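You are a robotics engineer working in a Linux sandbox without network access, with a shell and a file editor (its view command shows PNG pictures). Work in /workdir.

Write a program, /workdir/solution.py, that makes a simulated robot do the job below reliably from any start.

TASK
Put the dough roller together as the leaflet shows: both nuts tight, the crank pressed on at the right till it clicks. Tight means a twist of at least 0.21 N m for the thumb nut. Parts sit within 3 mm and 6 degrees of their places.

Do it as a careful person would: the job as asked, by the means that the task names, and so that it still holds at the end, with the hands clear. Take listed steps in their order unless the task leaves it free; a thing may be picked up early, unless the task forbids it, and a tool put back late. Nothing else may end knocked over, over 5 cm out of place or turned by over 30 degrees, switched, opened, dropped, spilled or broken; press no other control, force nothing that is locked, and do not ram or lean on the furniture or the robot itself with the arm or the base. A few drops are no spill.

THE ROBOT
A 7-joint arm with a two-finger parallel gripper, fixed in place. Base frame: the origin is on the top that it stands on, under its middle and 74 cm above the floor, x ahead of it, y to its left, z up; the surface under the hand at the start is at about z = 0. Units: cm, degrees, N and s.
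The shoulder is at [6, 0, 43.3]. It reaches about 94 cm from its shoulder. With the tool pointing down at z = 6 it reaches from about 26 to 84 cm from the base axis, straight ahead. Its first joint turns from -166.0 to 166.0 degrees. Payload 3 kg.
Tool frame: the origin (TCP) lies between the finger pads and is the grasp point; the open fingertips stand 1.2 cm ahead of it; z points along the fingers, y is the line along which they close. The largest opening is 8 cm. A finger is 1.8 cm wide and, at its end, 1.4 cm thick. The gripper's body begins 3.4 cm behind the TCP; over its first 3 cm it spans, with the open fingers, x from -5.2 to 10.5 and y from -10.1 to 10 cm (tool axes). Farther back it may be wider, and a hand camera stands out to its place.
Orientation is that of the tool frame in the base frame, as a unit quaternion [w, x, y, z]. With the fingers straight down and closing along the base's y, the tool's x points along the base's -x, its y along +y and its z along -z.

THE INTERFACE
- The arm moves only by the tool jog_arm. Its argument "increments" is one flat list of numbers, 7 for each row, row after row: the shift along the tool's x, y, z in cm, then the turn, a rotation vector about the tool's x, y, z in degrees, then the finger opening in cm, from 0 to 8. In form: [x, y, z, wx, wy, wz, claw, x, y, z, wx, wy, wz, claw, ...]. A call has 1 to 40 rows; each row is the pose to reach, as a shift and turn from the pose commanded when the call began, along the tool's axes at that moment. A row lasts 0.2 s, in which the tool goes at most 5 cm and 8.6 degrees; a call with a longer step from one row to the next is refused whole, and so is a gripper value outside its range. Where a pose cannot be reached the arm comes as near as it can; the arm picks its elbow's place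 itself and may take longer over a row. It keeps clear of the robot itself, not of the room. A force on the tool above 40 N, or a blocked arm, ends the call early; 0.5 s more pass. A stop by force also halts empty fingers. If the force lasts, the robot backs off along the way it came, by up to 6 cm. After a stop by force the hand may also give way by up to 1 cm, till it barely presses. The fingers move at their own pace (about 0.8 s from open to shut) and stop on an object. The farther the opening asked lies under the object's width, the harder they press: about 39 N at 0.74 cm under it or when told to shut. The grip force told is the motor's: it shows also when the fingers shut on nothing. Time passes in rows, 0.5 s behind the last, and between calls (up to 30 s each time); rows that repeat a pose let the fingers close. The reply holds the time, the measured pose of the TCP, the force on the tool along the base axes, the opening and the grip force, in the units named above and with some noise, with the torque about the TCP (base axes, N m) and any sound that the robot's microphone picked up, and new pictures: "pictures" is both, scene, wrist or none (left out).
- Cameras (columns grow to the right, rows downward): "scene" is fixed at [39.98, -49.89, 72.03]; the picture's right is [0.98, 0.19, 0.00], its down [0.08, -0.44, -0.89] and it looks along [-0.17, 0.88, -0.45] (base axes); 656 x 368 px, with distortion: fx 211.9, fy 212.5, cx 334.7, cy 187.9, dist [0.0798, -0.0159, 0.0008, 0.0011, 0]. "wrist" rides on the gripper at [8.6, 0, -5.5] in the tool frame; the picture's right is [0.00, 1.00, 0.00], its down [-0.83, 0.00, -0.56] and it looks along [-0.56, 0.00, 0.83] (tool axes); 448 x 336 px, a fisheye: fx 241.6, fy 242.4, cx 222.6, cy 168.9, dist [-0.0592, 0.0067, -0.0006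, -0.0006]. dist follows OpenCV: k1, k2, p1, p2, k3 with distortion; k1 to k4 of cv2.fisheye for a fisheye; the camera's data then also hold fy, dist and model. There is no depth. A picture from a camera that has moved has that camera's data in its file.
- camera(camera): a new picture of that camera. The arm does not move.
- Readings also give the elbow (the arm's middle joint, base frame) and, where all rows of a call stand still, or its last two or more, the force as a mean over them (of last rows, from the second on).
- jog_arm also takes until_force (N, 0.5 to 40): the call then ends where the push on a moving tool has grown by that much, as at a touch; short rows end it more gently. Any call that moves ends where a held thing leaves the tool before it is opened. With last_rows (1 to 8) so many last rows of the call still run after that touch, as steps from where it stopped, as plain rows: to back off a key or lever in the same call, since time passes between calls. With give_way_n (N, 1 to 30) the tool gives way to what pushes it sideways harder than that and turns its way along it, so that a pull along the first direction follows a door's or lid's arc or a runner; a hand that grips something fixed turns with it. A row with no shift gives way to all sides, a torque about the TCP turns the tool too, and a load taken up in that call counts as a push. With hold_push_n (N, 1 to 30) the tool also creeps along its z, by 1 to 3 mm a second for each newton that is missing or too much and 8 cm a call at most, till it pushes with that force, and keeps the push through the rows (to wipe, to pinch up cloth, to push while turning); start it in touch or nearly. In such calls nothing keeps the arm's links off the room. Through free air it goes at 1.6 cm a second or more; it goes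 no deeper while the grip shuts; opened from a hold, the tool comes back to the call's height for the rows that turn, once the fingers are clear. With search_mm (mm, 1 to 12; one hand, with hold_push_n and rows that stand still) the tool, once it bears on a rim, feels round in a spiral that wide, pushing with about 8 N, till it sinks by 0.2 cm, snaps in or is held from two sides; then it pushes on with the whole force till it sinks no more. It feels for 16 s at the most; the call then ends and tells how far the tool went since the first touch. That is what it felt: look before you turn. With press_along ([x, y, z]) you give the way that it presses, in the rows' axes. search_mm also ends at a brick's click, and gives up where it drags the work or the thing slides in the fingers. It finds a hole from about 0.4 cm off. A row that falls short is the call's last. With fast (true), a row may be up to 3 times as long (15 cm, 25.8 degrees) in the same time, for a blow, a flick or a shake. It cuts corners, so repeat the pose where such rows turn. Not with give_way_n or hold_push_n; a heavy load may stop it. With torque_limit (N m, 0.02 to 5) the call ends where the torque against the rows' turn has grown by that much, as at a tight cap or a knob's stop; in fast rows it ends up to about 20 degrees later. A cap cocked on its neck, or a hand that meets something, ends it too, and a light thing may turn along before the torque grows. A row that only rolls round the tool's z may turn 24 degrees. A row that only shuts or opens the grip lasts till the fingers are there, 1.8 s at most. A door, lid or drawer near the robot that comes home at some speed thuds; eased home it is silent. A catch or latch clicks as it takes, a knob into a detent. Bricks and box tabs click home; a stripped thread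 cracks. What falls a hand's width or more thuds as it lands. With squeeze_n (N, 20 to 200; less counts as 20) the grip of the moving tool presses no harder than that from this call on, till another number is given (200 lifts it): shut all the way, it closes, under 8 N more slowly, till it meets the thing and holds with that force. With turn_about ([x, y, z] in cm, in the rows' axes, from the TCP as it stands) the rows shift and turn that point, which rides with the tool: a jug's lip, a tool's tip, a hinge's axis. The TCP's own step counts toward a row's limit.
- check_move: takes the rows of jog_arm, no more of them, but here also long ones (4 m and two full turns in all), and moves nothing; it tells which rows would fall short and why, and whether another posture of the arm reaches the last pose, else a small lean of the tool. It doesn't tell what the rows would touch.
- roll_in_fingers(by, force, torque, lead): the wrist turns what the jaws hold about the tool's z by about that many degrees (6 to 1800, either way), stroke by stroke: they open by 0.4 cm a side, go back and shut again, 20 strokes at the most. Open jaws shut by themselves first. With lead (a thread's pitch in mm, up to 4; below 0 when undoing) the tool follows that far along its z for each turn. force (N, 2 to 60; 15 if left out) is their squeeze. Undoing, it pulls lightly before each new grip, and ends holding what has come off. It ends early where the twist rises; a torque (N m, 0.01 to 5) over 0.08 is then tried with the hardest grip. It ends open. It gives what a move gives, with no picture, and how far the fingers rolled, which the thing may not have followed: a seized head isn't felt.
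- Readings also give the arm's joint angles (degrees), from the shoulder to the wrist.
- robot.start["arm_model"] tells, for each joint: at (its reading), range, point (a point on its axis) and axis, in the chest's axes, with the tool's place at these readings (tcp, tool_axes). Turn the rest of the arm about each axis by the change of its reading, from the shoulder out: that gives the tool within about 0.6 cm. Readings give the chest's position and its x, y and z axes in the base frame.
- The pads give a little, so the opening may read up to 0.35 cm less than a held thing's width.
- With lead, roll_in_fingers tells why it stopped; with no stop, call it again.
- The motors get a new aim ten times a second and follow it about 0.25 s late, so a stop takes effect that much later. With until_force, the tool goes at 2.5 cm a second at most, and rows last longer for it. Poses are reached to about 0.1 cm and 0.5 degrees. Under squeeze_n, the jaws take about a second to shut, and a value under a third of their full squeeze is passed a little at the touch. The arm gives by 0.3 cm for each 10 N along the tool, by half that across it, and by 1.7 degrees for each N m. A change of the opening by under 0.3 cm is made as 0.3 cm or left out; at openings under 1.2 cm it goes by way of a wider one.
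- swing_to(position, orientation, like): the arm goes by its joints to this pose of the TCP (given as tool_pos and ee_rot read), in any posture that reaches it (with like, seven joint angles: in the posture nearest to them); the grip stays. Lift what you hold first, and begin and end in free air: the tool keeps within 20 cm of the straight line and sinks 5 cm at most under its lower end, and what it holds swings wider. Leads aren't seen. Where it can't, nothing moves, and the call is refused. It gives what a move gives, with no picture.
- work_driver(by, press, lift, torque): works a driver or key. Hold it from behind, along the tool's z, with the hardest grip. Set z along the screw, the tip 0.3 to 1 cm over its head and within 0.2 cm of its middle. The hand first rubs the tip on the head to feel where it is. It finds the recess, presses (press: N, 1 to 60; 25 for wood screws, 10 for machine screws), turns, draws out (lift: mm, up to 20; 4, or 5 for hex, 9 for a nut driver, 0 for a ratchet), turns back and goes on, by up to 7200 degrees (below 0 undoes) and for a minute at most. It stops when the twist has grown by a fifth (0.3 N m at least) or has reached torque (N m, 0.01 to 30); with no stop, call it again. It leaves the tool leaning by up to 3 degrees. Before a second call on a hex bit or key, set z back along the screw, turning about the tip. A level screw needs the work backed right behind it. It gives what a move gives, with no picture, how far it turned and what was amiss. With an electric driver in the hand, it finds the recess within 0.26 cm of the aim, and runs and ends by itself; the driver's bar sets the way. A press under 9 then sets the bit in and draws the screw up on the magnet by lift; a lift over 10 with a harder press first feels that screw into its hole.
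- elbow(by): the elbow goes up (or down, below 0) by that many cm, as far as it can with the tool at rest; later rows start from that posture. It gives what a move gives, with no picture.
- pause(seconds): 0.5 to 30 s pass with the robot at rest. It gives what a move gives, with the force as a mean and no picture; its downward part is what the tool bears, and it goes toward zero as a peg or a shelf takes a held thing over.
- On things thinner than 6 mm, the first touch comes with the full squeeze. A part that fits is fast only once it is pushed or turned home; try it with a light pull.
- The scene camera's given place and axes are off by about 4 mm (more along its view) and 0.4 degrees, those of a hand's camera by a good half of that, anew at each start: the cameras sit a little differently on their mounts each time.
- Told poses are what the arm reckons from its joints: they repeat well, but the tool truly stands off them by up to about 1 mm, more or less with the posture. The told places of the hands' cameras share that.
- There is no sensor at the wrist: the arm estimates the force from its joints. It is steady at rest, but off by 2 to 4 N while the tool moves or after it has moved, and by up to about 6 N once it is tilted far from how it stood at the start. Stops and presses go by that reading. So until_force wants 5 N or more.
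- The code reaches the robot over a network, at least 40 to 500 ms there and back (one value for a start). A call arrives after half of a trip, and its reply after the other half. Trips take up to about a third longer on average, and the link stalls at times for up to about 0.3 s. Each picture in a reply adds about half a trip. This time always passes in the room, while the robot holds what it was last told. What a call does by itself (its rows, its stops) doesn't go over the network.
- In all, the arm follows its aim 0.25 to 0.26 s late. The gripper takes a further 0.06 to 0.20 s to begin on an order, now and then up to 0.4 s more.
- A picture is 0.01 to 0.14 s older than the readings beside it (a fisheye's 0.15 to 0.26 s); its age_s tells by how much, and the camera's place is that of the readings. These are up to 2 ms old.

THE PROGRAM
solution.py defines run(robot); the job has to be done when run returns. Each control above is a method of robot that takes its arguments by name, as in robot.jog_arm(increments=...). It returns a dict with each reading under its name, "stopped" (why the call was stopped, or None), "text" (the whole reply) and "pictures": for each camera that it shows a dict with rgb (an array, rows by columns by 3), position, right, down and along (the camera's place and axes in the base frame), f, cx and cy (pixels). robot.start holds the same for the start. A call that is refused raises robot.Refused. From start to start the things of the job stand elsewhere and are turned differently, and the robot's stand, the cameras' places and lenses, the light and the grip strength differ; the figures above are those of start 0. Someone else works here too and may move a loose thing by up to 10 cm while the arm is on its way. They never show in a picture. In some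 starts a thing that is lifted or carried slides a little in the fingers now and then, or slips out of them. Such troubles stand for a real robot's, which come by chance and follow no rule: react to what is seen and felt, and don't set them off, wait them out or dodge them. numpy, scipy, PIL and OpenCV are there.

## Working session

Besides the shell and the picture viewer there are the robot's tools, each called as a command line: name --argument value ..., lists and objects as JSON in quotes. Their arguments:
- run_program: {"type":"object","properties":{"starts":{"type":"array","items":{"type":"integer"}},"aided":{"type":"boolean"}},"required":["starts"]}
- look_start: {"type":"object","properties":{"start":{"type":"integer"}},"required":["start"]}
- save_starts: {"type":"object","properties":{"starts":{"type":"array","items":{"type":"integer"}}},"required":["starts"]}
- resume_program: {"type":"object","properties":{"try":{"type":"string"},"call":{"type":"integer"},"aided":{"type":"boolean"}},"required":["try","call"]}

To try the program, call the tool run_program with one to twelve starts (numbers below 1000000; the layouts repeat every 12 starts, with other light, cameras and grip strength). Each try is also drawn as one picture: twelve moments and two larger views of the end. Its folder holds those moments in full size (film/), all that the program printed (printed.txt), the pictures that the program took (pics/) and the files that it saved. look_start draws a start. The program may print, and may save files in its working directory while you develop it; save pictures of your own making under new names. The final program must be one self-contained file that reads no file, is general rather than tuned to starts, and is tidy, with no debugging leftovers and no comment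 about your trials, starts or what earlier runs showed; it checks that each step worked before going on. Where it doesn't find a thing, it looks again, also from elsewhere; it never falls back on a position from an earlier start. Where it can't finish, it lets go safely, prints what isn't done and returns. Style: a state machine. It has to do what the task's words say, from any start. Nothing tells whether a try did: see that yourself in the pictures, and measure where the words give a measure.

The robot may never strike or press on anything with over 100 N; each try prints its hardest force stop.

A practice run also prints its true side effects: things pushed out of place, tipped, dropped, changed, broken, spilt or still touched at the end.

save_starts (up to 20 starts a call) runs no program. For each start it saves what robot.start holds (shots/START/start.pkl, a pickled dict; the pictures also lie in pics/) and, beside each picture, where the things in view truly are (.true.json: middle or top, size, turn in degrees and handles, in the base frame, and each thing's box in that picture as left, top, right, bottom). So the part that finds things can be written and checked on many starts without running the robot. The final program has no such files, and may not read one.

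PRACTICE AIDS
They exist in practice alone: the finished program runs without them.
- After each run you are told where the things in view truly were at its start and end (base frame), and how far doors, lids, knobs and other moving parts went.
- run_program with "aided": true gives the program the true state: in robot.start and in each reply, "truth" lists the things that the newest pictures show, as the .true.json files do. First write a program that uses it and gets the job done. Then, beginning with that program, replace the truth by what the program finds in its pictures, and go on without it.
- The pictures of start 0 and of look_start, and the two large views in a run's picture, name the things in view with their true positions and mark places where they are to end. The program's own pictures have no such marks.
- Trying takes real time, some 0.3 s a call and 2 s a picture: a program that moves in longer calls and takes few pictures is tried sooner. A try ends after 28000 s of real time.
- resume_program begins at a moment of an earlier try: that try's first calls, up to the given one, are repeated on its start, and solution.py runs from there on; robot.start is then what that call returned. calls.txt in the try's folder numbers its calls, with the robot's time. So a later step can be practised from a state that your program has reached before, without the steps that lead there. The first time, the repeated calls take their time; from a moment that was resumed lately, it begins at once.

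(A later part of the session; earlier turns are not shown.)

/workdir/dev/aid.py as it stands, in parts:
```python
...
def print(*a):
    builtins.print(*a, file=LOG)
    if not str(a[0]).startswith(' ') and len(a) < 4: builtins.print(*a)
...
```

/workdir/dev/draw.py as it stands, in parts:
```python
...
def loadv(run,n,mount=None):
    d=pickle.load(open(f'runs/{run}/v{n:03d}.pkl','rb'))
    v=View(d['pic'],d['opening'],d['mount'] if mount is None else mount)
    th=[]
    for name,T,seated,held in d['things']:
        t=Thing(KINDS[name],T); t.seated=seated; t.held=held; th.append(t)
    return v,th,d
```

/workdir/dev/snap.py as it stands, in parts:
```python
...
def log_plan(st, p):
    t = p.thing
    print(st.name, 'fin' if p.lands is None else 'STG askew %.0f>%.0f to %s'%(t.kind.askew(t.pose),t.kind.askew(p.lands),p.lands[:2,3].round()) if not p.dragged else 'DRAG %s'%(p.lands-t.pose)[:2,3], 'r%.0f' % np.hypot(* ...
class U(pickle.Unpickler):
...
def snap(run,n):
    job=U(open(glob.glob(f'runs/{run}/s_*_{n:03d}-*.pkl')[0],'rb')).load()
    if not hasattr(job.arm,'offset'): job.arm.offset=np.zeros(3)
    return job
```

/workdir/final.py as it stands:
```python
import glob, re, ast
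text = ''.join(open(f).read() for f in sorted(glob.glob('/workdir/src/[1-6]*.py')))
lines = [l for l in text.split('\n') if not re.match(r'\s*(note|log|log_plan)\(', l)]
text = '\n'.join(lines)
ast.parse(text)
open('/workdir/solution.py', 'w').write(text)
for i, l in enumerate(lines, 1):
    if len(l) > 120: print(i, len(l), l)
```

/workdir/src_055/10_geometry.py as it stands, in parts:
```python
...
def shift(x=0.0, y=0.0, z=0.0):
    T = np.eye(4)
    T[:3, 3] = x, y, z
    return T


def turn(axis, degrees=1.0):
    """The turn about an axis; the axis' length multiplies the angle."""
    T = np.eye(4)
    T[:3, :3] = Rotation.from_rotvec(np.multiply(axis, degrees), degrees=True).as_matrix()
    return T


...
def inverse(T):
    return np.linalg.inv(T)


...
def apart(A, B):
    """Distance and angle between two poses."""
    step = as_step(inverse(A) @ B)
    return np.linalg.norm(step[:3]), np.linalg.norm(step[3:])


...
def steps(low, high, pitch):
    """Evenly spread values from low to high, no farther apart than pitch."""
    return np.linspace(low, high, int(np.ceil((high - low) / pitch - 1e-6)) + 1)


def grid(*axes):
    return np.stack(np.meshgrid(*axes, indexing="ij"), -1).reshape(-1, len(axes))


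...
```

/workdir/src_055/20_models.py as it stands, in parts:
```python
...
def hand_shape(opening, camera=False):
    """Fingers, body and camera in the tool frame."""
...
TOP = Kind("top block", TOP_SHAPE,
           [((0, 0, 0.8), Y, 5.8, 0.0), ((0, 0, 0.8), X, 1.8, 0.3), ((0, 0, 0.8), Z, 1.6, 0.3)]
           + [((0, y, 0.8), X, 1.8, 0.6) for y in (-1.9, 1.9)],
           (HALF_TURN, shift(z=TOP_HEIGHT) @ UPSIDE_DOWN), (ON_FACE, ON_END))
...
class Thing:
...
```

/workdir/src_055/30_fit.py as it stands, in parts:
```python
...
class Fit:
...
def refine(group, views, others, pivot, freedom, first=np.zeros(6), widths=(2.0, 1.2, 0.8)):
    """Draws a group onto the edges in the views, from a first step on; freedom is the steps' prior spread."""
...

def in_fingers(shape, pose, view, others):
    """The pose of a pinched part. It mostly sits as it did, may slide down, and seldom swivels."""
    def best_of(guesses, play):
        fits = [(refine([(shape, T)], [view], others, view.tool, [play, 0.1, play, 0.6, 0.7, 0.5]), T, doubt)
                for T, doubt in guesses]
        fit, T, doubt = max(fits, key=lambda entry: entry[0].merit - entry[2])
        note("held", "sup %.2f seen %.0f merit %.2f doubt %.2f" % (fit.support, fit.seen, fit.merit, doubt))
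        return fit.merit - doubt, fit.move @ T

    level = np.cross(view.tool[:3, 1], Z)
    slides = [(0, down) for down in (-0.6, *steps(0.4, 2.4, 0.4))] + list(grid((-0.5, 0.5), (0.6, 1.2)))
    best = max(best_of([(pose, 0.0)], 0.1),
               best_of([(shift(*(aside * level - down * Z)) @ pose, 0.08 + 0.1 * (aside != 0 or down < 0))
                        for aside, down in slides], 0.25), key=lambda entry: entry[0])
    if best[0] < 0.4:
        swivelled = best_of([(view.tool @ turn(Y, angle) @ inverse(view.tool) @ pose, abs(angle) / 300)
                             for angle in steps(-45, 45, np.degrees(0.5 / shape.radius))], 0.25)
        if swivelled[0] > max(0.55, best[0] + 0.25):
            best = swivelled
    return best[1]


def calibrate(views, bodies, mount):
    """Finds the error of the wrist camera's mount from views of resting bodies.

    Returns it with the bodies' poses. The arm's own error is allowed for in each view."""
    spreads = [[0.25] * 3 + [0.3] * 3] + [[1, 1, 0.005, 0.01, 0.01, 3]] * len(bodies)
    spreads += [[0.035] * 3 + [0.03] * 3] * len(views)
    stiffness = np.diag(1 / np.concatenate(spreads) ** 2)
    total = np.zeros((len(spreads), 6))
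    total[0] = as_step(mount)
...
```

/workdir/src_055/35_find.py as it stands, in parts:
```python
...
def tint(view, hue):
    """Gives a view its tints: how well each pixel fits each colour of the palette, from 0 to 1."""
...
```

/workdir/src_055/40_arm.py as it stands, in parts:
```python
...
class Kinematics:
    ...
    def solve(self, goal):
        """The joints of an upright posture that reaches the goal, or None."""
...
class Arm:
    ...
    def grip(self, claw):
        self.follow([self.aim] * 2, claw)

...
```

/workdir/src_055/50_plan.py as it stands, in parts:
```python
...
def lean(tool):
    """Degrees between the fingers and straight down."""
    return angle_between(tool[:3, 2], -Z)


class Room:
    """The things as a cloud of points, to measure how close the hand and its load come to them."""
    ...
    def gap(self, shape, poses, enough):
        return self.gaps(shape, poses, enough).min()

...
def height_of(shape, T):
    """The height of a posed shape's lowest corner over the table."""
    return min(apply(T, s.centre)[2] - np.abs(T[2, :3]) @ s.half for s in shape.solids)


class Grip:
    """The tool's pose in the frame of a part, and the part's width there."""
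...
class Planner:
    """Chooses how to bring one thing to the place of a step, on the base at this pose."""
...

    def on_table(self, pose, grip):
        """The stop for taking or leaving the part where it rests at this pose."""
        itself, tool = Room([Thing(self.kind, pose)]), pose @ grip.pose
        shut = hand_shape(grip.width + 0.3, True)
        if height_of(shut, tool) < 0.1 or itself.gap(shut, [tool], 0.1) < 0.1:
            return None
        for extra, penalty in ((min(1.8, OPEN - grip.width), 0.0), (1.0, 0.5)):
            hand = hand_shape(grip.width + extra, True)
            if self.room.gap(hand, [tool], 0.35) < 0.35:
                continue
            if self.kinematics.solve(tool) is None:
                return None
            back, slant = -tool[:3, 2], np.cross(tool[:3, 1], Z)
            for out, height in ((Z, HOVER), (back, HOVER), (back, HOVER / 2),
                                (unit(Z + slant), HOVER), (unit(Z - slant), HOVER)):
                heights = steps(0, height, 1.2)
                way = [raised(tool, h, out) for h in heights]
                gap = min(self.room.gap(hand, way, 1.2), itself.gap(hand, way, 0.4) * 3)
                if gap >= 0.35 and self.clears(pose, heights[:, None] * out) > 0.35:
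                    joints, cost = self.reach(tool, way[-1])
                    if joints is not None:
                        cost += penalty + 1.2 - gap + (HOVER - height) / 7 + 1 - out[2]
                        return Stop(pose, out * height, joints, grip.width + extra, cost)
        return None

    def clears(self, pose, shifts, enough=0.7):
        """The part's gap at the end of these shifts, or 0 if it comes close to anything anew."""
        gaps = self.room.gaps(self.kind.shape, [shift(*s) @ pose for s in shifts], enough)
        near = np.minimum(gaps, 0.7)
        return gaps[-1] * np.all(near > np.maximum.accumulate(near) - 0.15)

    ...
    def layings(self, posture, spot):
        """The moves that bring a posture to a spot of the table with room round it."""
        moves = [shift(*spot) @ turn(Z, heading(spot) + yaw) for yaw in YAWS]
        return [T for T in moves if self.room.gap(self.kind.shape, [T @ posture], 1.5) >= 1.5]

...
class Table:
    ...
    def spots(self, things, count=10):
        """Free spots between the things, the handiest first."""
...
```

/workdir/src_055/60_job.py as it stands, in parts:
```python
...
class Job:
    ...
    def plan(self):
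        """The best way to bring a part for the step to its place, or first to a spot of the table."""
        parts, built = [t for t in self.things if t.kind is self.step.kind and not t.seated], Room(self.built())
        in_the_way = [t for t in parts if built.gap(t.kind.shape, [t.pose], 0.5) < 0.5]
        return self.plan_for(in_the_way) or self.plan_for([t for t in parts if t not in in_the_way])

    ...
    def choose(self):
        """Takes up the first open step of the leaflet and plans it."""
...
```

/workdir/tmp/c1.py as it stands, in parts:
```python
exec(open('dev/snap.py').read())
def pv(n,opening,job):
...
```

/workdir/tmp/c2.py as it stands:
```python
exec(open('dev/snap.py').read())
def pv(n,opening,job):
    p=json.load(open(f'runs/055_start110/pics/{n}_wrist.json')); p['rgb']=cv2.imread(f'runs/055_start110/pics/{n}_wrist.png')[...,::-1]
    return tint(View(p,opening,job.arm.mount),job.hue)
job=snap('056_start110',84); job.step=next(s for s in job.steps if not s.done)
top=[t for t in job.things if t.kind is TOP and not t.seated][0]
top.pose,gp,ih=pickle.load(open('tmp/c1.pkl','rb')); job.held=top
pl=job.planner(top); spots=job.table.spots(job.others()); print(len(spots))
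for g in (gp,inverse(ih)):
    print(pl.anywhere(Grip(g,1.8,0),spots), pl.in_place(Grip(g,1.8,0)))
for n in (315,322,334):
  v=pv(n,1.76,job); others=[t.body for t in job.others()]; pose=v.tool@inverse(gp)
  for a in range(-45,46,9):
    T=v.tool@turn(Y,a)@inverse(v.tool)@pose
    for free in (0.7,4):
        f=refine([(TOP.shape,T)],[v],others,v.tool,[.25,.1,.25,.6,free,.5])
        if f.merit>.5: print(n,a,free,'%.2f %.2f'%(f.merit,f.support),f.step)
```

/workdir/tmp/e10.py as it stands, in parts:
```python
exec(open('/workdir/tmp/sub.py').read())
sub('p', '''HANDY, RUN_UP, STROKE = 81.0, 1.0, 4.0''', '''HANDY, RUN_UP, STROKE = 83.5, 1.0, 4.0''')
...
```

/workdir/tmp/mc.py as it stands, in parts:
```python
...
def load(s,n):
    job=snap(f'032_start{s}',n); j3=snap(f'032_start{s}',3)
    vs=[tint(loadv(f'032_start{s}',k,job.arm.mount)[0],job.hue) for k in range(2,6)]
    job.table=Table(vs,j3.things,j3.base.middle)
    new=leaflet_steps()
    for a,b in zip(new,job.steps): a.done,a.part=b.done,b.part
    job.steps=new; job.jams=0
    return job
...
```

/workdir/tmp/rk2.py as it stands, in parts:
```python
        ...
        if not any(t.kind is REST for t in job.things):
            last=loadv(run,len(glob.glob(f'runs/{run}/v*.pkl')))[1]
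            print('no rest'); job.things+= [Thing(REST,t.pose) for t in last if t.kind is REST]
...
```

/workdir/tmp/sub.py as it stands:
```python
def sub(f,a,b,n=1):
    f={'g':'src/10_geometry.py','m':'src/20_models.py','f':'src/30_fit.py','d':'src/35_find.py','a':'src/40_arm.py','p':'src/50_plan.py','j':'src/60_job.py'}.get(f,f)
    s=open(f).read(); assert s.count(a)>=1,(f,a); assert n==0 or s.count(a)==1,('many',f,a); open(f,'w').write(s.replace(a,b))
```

```bash
cd /workdir && cat > tmp/c3.py <<'E'
exec(open('tmp/c2.py').read().split("for g in")[0])
g=Grip(inverse(ih),1.8,0); print(g.pose)
for P in TOP.postures:
    if lean(P@g.pose)>=60: continue
    for move in pl.layings(P,spots[0])[:3]:
        pose=move@P; tool=pose@g.pose; itself=Room([Thing(TOP,pose)]); shut=hand_shape(2.1,True)
        print(lean(tool),height_of(shut,tool),itself.gap(shut,[tool],1),pl.room.gap(hand_shape(3.6,True),[tool],1),job.kinematics.solve(tool) is not None)
E
python tmp/c3.py
```

```text
10
[[-0.   -1.   -0.    0.07]
 [-0.87  0.    0.5   1.87]
 [-0.5   0.   -0.87  2.98]
 [ 0.    0.    0.    1.  ]]
29.95300418284222 1.4772956275808231 0.08240298116837519 0.3765164482610821 True
29.953004182842236 1.4772956275808227 0.0824029811683753 1.0 True
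29.95300418284222 1.4772956275808231 0.08240038011307294 1.0 False
```

```bash
cd /workdir && python - <<'E'
exec(open('tmp/sub.py').read())
sub('p','shut = hand_shape(grip.width + 0.3, True)','shut = hand_shape(grip.width + 0.7, True)')
sub('f','''    def best_of(guesses, play):
        fits = [(refine([(shape, T)], [view], others, view.tool, [play, 0.1, play, 0.6, 0.7, 0.5]), T, doubt)
''','''    def best_of(guesses, play, swivel=0.7):
        fits = [(refine([(shape, T)], [view], others, view.tool, [play, 0.1, play, 0.6, swivel, 0.5]), T, doubt)
''')
sub('f','''    if best[0] < 0.4:
        swivelled = best_of([(view.tool @ turn(Y, angle) @ inverse(view.tool) @ pose, abs(angle) / 300)
                             for angle in steps(-45, 45, np.degrees(0.5 / shape.radius))], 0.25)
        if swivelled[0] > max(0.55, best[0] + 0.25):
''','''    if best[0] < 0.55:
        angles = steps(-45, 45, np.degrees(0.5 / shape.radius))
        swivelled = best_of([(shift(z=-down) @ view.tool @ turn(Y, angle) @ inverse(view.tool) @ pose, abs(angle) / 300)
                             for angle, down in grid(angles, (0, 0.4))], 0.25, 3.0)
        if swivelled[0] > max(0.55, best[0] + 0.18):
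''')
E
python tmp/c1.py | grep -v "held sup" | tail -10
cat > tmp/c4.py <<'E'
exec(open('dev/snap.py').read())
new=in_fingers
s=open('src_055/30_fit.py').read(); exec(s[s.index('def in_fingers'):s.index('def calibrate')]); old=in_fingers
L=[]
def note(*a): L.append(a[1])
n=tried=0; t0=time.time()
for run in sorted(glob.glob('runs/%s_start*'%sys.argv[1])):
    run=run[5:]
    for k in range(1,len(glob.glob(f'runs/{run}/v*.pkl'))+1):
        v,th,d=loadv(run,k); h=[t for t in th if t.held]
        if not h or d['opening']<0.5: continue
        v=tint(v,d['hue']); others=[t.body for t in th if not t.held]; del L[:]
        a=new(h[0].kind.shape,h[0].pose,v,others); n+=1; M=list(L)
        if len(M)>2:
            tried+=1; b=old(h[0].kind.shape,h[0].pose,v,others); dd=apart(a,b)
            if dd[0]>.05 or dd[1]>.5: print(run,k,h[0].kind.name,np.round(dd,2),M,flush=True)
print(n,tried,time.time()-t0)
E
(OMP_NUM_THREADS=1 python tmp/c4.py 052 > tmp/o1.txt &  OMP_NUM_THREADS=1 python tmp/c4.py 048 > tmp/o2.txt; wait); cat tmp/o1.txt tmp/o2.txt
```

```text
311 [-0.03  0.03 -0.11  0.03 -0.26  0.07] [2.51 0.03 0.38]
315 [  0.37   0.06   0.07   0.24 -17.75   0.16] [2.64 0.06 1.29]
318 [  0.38   0.05   0.06   0.37 -17.73   0.17] [2.65 0.05 1.28]
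322 [  0.37   0.05   0.06   0.47 -17.74   0.14] [2.65 0.05 1.28]
325 [  0.38   0.04   0.06   0.53 -17.72   0.13] [2.65 0.04 1.28]
328 [  0.37   0.04   0.05   0.57 -17.65   0.09] [2.65 0.04 1.27]
331 [  0.37   0.05   0.06   0.63 -17.58   0.05] [2.65 0.04 1.27]
334 [  0.36   0.04   0.06   0.66 -17.54   0.01] [2.64 0.03 1.27]
337 [  0.37   0.04   0.05   0.69 -17.46   0.  ] [2.65 0.03 1.26]
341 [  0.37   0.04   0.05   0.72 -17.44  -0.03] [2.65 0.03 1.26]
367 18 126.41659235954285
383 16 131.78563904762268
```

```bash
cd /workdir && paste <(grep pictures runs/056_start110/moves.txt | cut -d' ' -f1) <(ls runs/056_start110/pics/*wrist.png | xargs -n1 basename | cut -c1-3 | tail -n +2) | awk '{printf "%s:%s ", $1,$2-$1}'; echo; ls runs/055_start110/pics/*wrist.png | xargs -n1 basename | cut -c1-3 | tail -n +2 | grep -n 315; sed -n 240,290p runs/055_start110/calls.txt | awk '{printf "%s:%.1f%s ", $1,$2-p,($4=="swing_to"?"S":""); p=$2}'
cat > tmp/c5.py <<'E'
exec(open('dev/snap.py').read())
new=Planner.on_table
s=open('src_055/50_plan.py').read(); import textwrap
exec(textwrap.dedent(s[s.index('    def on_table'):s.index('    def clears')])); old=on_table
n=0
for run in sys.argv[1:]:
  for f in sorted(glob.glob(f'runs/{run}/s_*choose.pkl')):
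    job=U(open(f,'rb')).load(); job.step=next((s for s in job.steps if not s.done),None)
    if job.step is None or job.step.part: continue
    Planner.on_table=new; a=job.plan(); Planner.on_table=old; b=job.plan(); n+=1
    if (a is None)!=(b is None) or a and not np.allclose(a.grip.pose,b.grip.pose): print(f); a and log_plan(job.step,a); b and log_plan(job.step,b)
print(n)
E
(OMP_NUM_THREADS=1 python tmp/c5.py 052_start94 052_start95 052_start96 052_start97 052_start98 052_start99 > tmp/o1.txt &  OMP_NUM_THREADS=1 python tmp/c5.py 052_start100 052_start101 052_start102 052_start103 052_start104 056_start115 > tmp/o2.txt; wait); cat tmp/o1.txt tmp/o2.txt
```

```text
3:0 7:1 11:2 15:4 19:5 22:6 25:7 28:8 31:9 34:10 39:12 43:13 47:14 54:17 59:18 63:19 67:20 74:22 79:23 83:23 87:24 93:25 98:26 102:27 106:27 112:28 117:29 121:30 125:30 131:31 136:32 140:32 144:33 147:33 153:34 158:34 162:35 166:35 172:36 177:37 181:37 185:38 191:38 196:38 200:39 204:39 207:39 210:40 216:40 221:41 225:41 229:41 232:41 238:42 243:42 249:43 254:44 260:44 264:44 268:44 272:45 279:45 284:46 288:46 292:46 298:46 303:47 306:48 310:49 314:49 334:50 338:50 342:51 348:51 353:51 356:52 360:53 364:53 381:53 385:54 389:54 395:54 399:54 402:54 405:54 408:54 
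64:315
240:537.9 241:9.2 242:1.7S 243:1.1 244:3.6 245:0.9 246:4.5 247:1.8 248:1.9 249:0.9 250:1.1 251:2.2S 252:2.3 253:0.9 254:1.4 255:5.2 256:1.7 257:1.2 258:1.9 259:0.9 260:2.4 261:5.2S 262:1.5 263:3.7 264:0.9 265:4.4 266:1.3 267:1.9 268:0.9 269:1.3 270:3.7S 271:3.7 272:0.9 273:1.3 274:1.6 275:0.9 276:7.8 277:1.2 278:1.0 279:4.5 280:1.2 281:0.9 282:5.5 283:1.2 284:0.9 285:4.3 286:1.5 287:0.9 288:1.6 289:4.4S 290:0.9 
Still running in the background as job /tmp/bash_jobs.1000/d6a5354377bd (pid 13917).
```

```bash
cd /workdir && cat tmp/o1.txt tmp/o2.txt; cat /tmp/bash_jobs.1000/d6a5354377bd/stdout | tail -20; python final.py && python tmp/unused.py; wc solution.py
```

```text
91
89
3:0 7:1 11:2 15:4 19:5 22:6 25:7 28:8 31:9 34:10 39:12 43:13 47:14 54:17 59:18 63:19 67:20 74:22 79:23 83:23 87:24 93:25 98:26 102:27 106:27 112:28 117:29 121:30 125:30 131:31 136:32 140:32 144:33 147:33 153:34 158:34 162:35 166:35 172:36 177:37 181:37 185:38 191:38 196:38 200:39 204:39 207:39 210:40 216:40 221:41 225:41 229:41 232:41 238:42 243:42 249:43 254:44 260:44 264:44 268:44 272:45 279:45 284:46 288:46 292:46 298:46 303:47 306:48 310:49 314:49 334:50 338:50 342:51 348:51 353:51 356:52 360:53 364:53 381:53 385:54 389:54 395:54 399:54 402:54 405:54 408:54 
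64:315
240:537.9 241:9.2 242:1.7S 243:1.1 244:3.6 245:0.9 246:4.5 247:1.8 248:1.9 249:0.9 250:1.1 251:2.2S 252:2.3 253:0.9 254:1.4 255:5.2 256:1.7 257:1.2 258:1.9 259:0.9 260:2.4 261:5.2S 262:1.5 263:3.7 264:0.9 265:4.4 266:1.3 267:1.9 268:0.9 269:1.3 270:3.7S 271:3.7 272:0.9 273:1.3 274:1.6 275:0.9 276:7.8 277:1.2 278:1.0 279:4.5 280:1.2 281:0.9 282:5.5 283:1.2 284:0.9 285:4.3 286:1.5 287:0.9 288:1.6 289:4.4S 290:0.9 91
89
once []
attrs never loaded set()
undefined set()
  2285  14240 116170 solution.py
```

```bash
cd /workdir && cp solution.py solution_057.py && rm -rf src_057 && cp -r src src_057 && cat tmp/c5.py | head -60; df -h /workdir | tail -1
```

```text
exec(open('dev/snap.py').read())
new=Planner.on_table
s=open('src_055/50_plan.py').read(); import textwrap
exec(textwrap.dedent(s[s.index('    def on_table'):s.index('    def clears')])); old=on_table
n=0
for run in sys.argv[1:]:
  for f in sorted(glob.glob(f'runs/{run}/s_*choose.pkl')):
    job=U(open(f,'rb')).load(); job.step=next((s for s in job.steps if not s.done),None)
    if job.step is None or job.step.part: continue
    Planner.on_table=new; a=job.plan(); Planner.on_table=old; b=job.plan(); n+=1
    if (a is None)!=(b is None) or a and not np.allclose(a.grip.pose,b.grip.pose): print(f); a and log_plan(job.step,a); b and log_plan(job.step,b)
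print(n)
/dev/vda        252G   13G   69G  16% /
```

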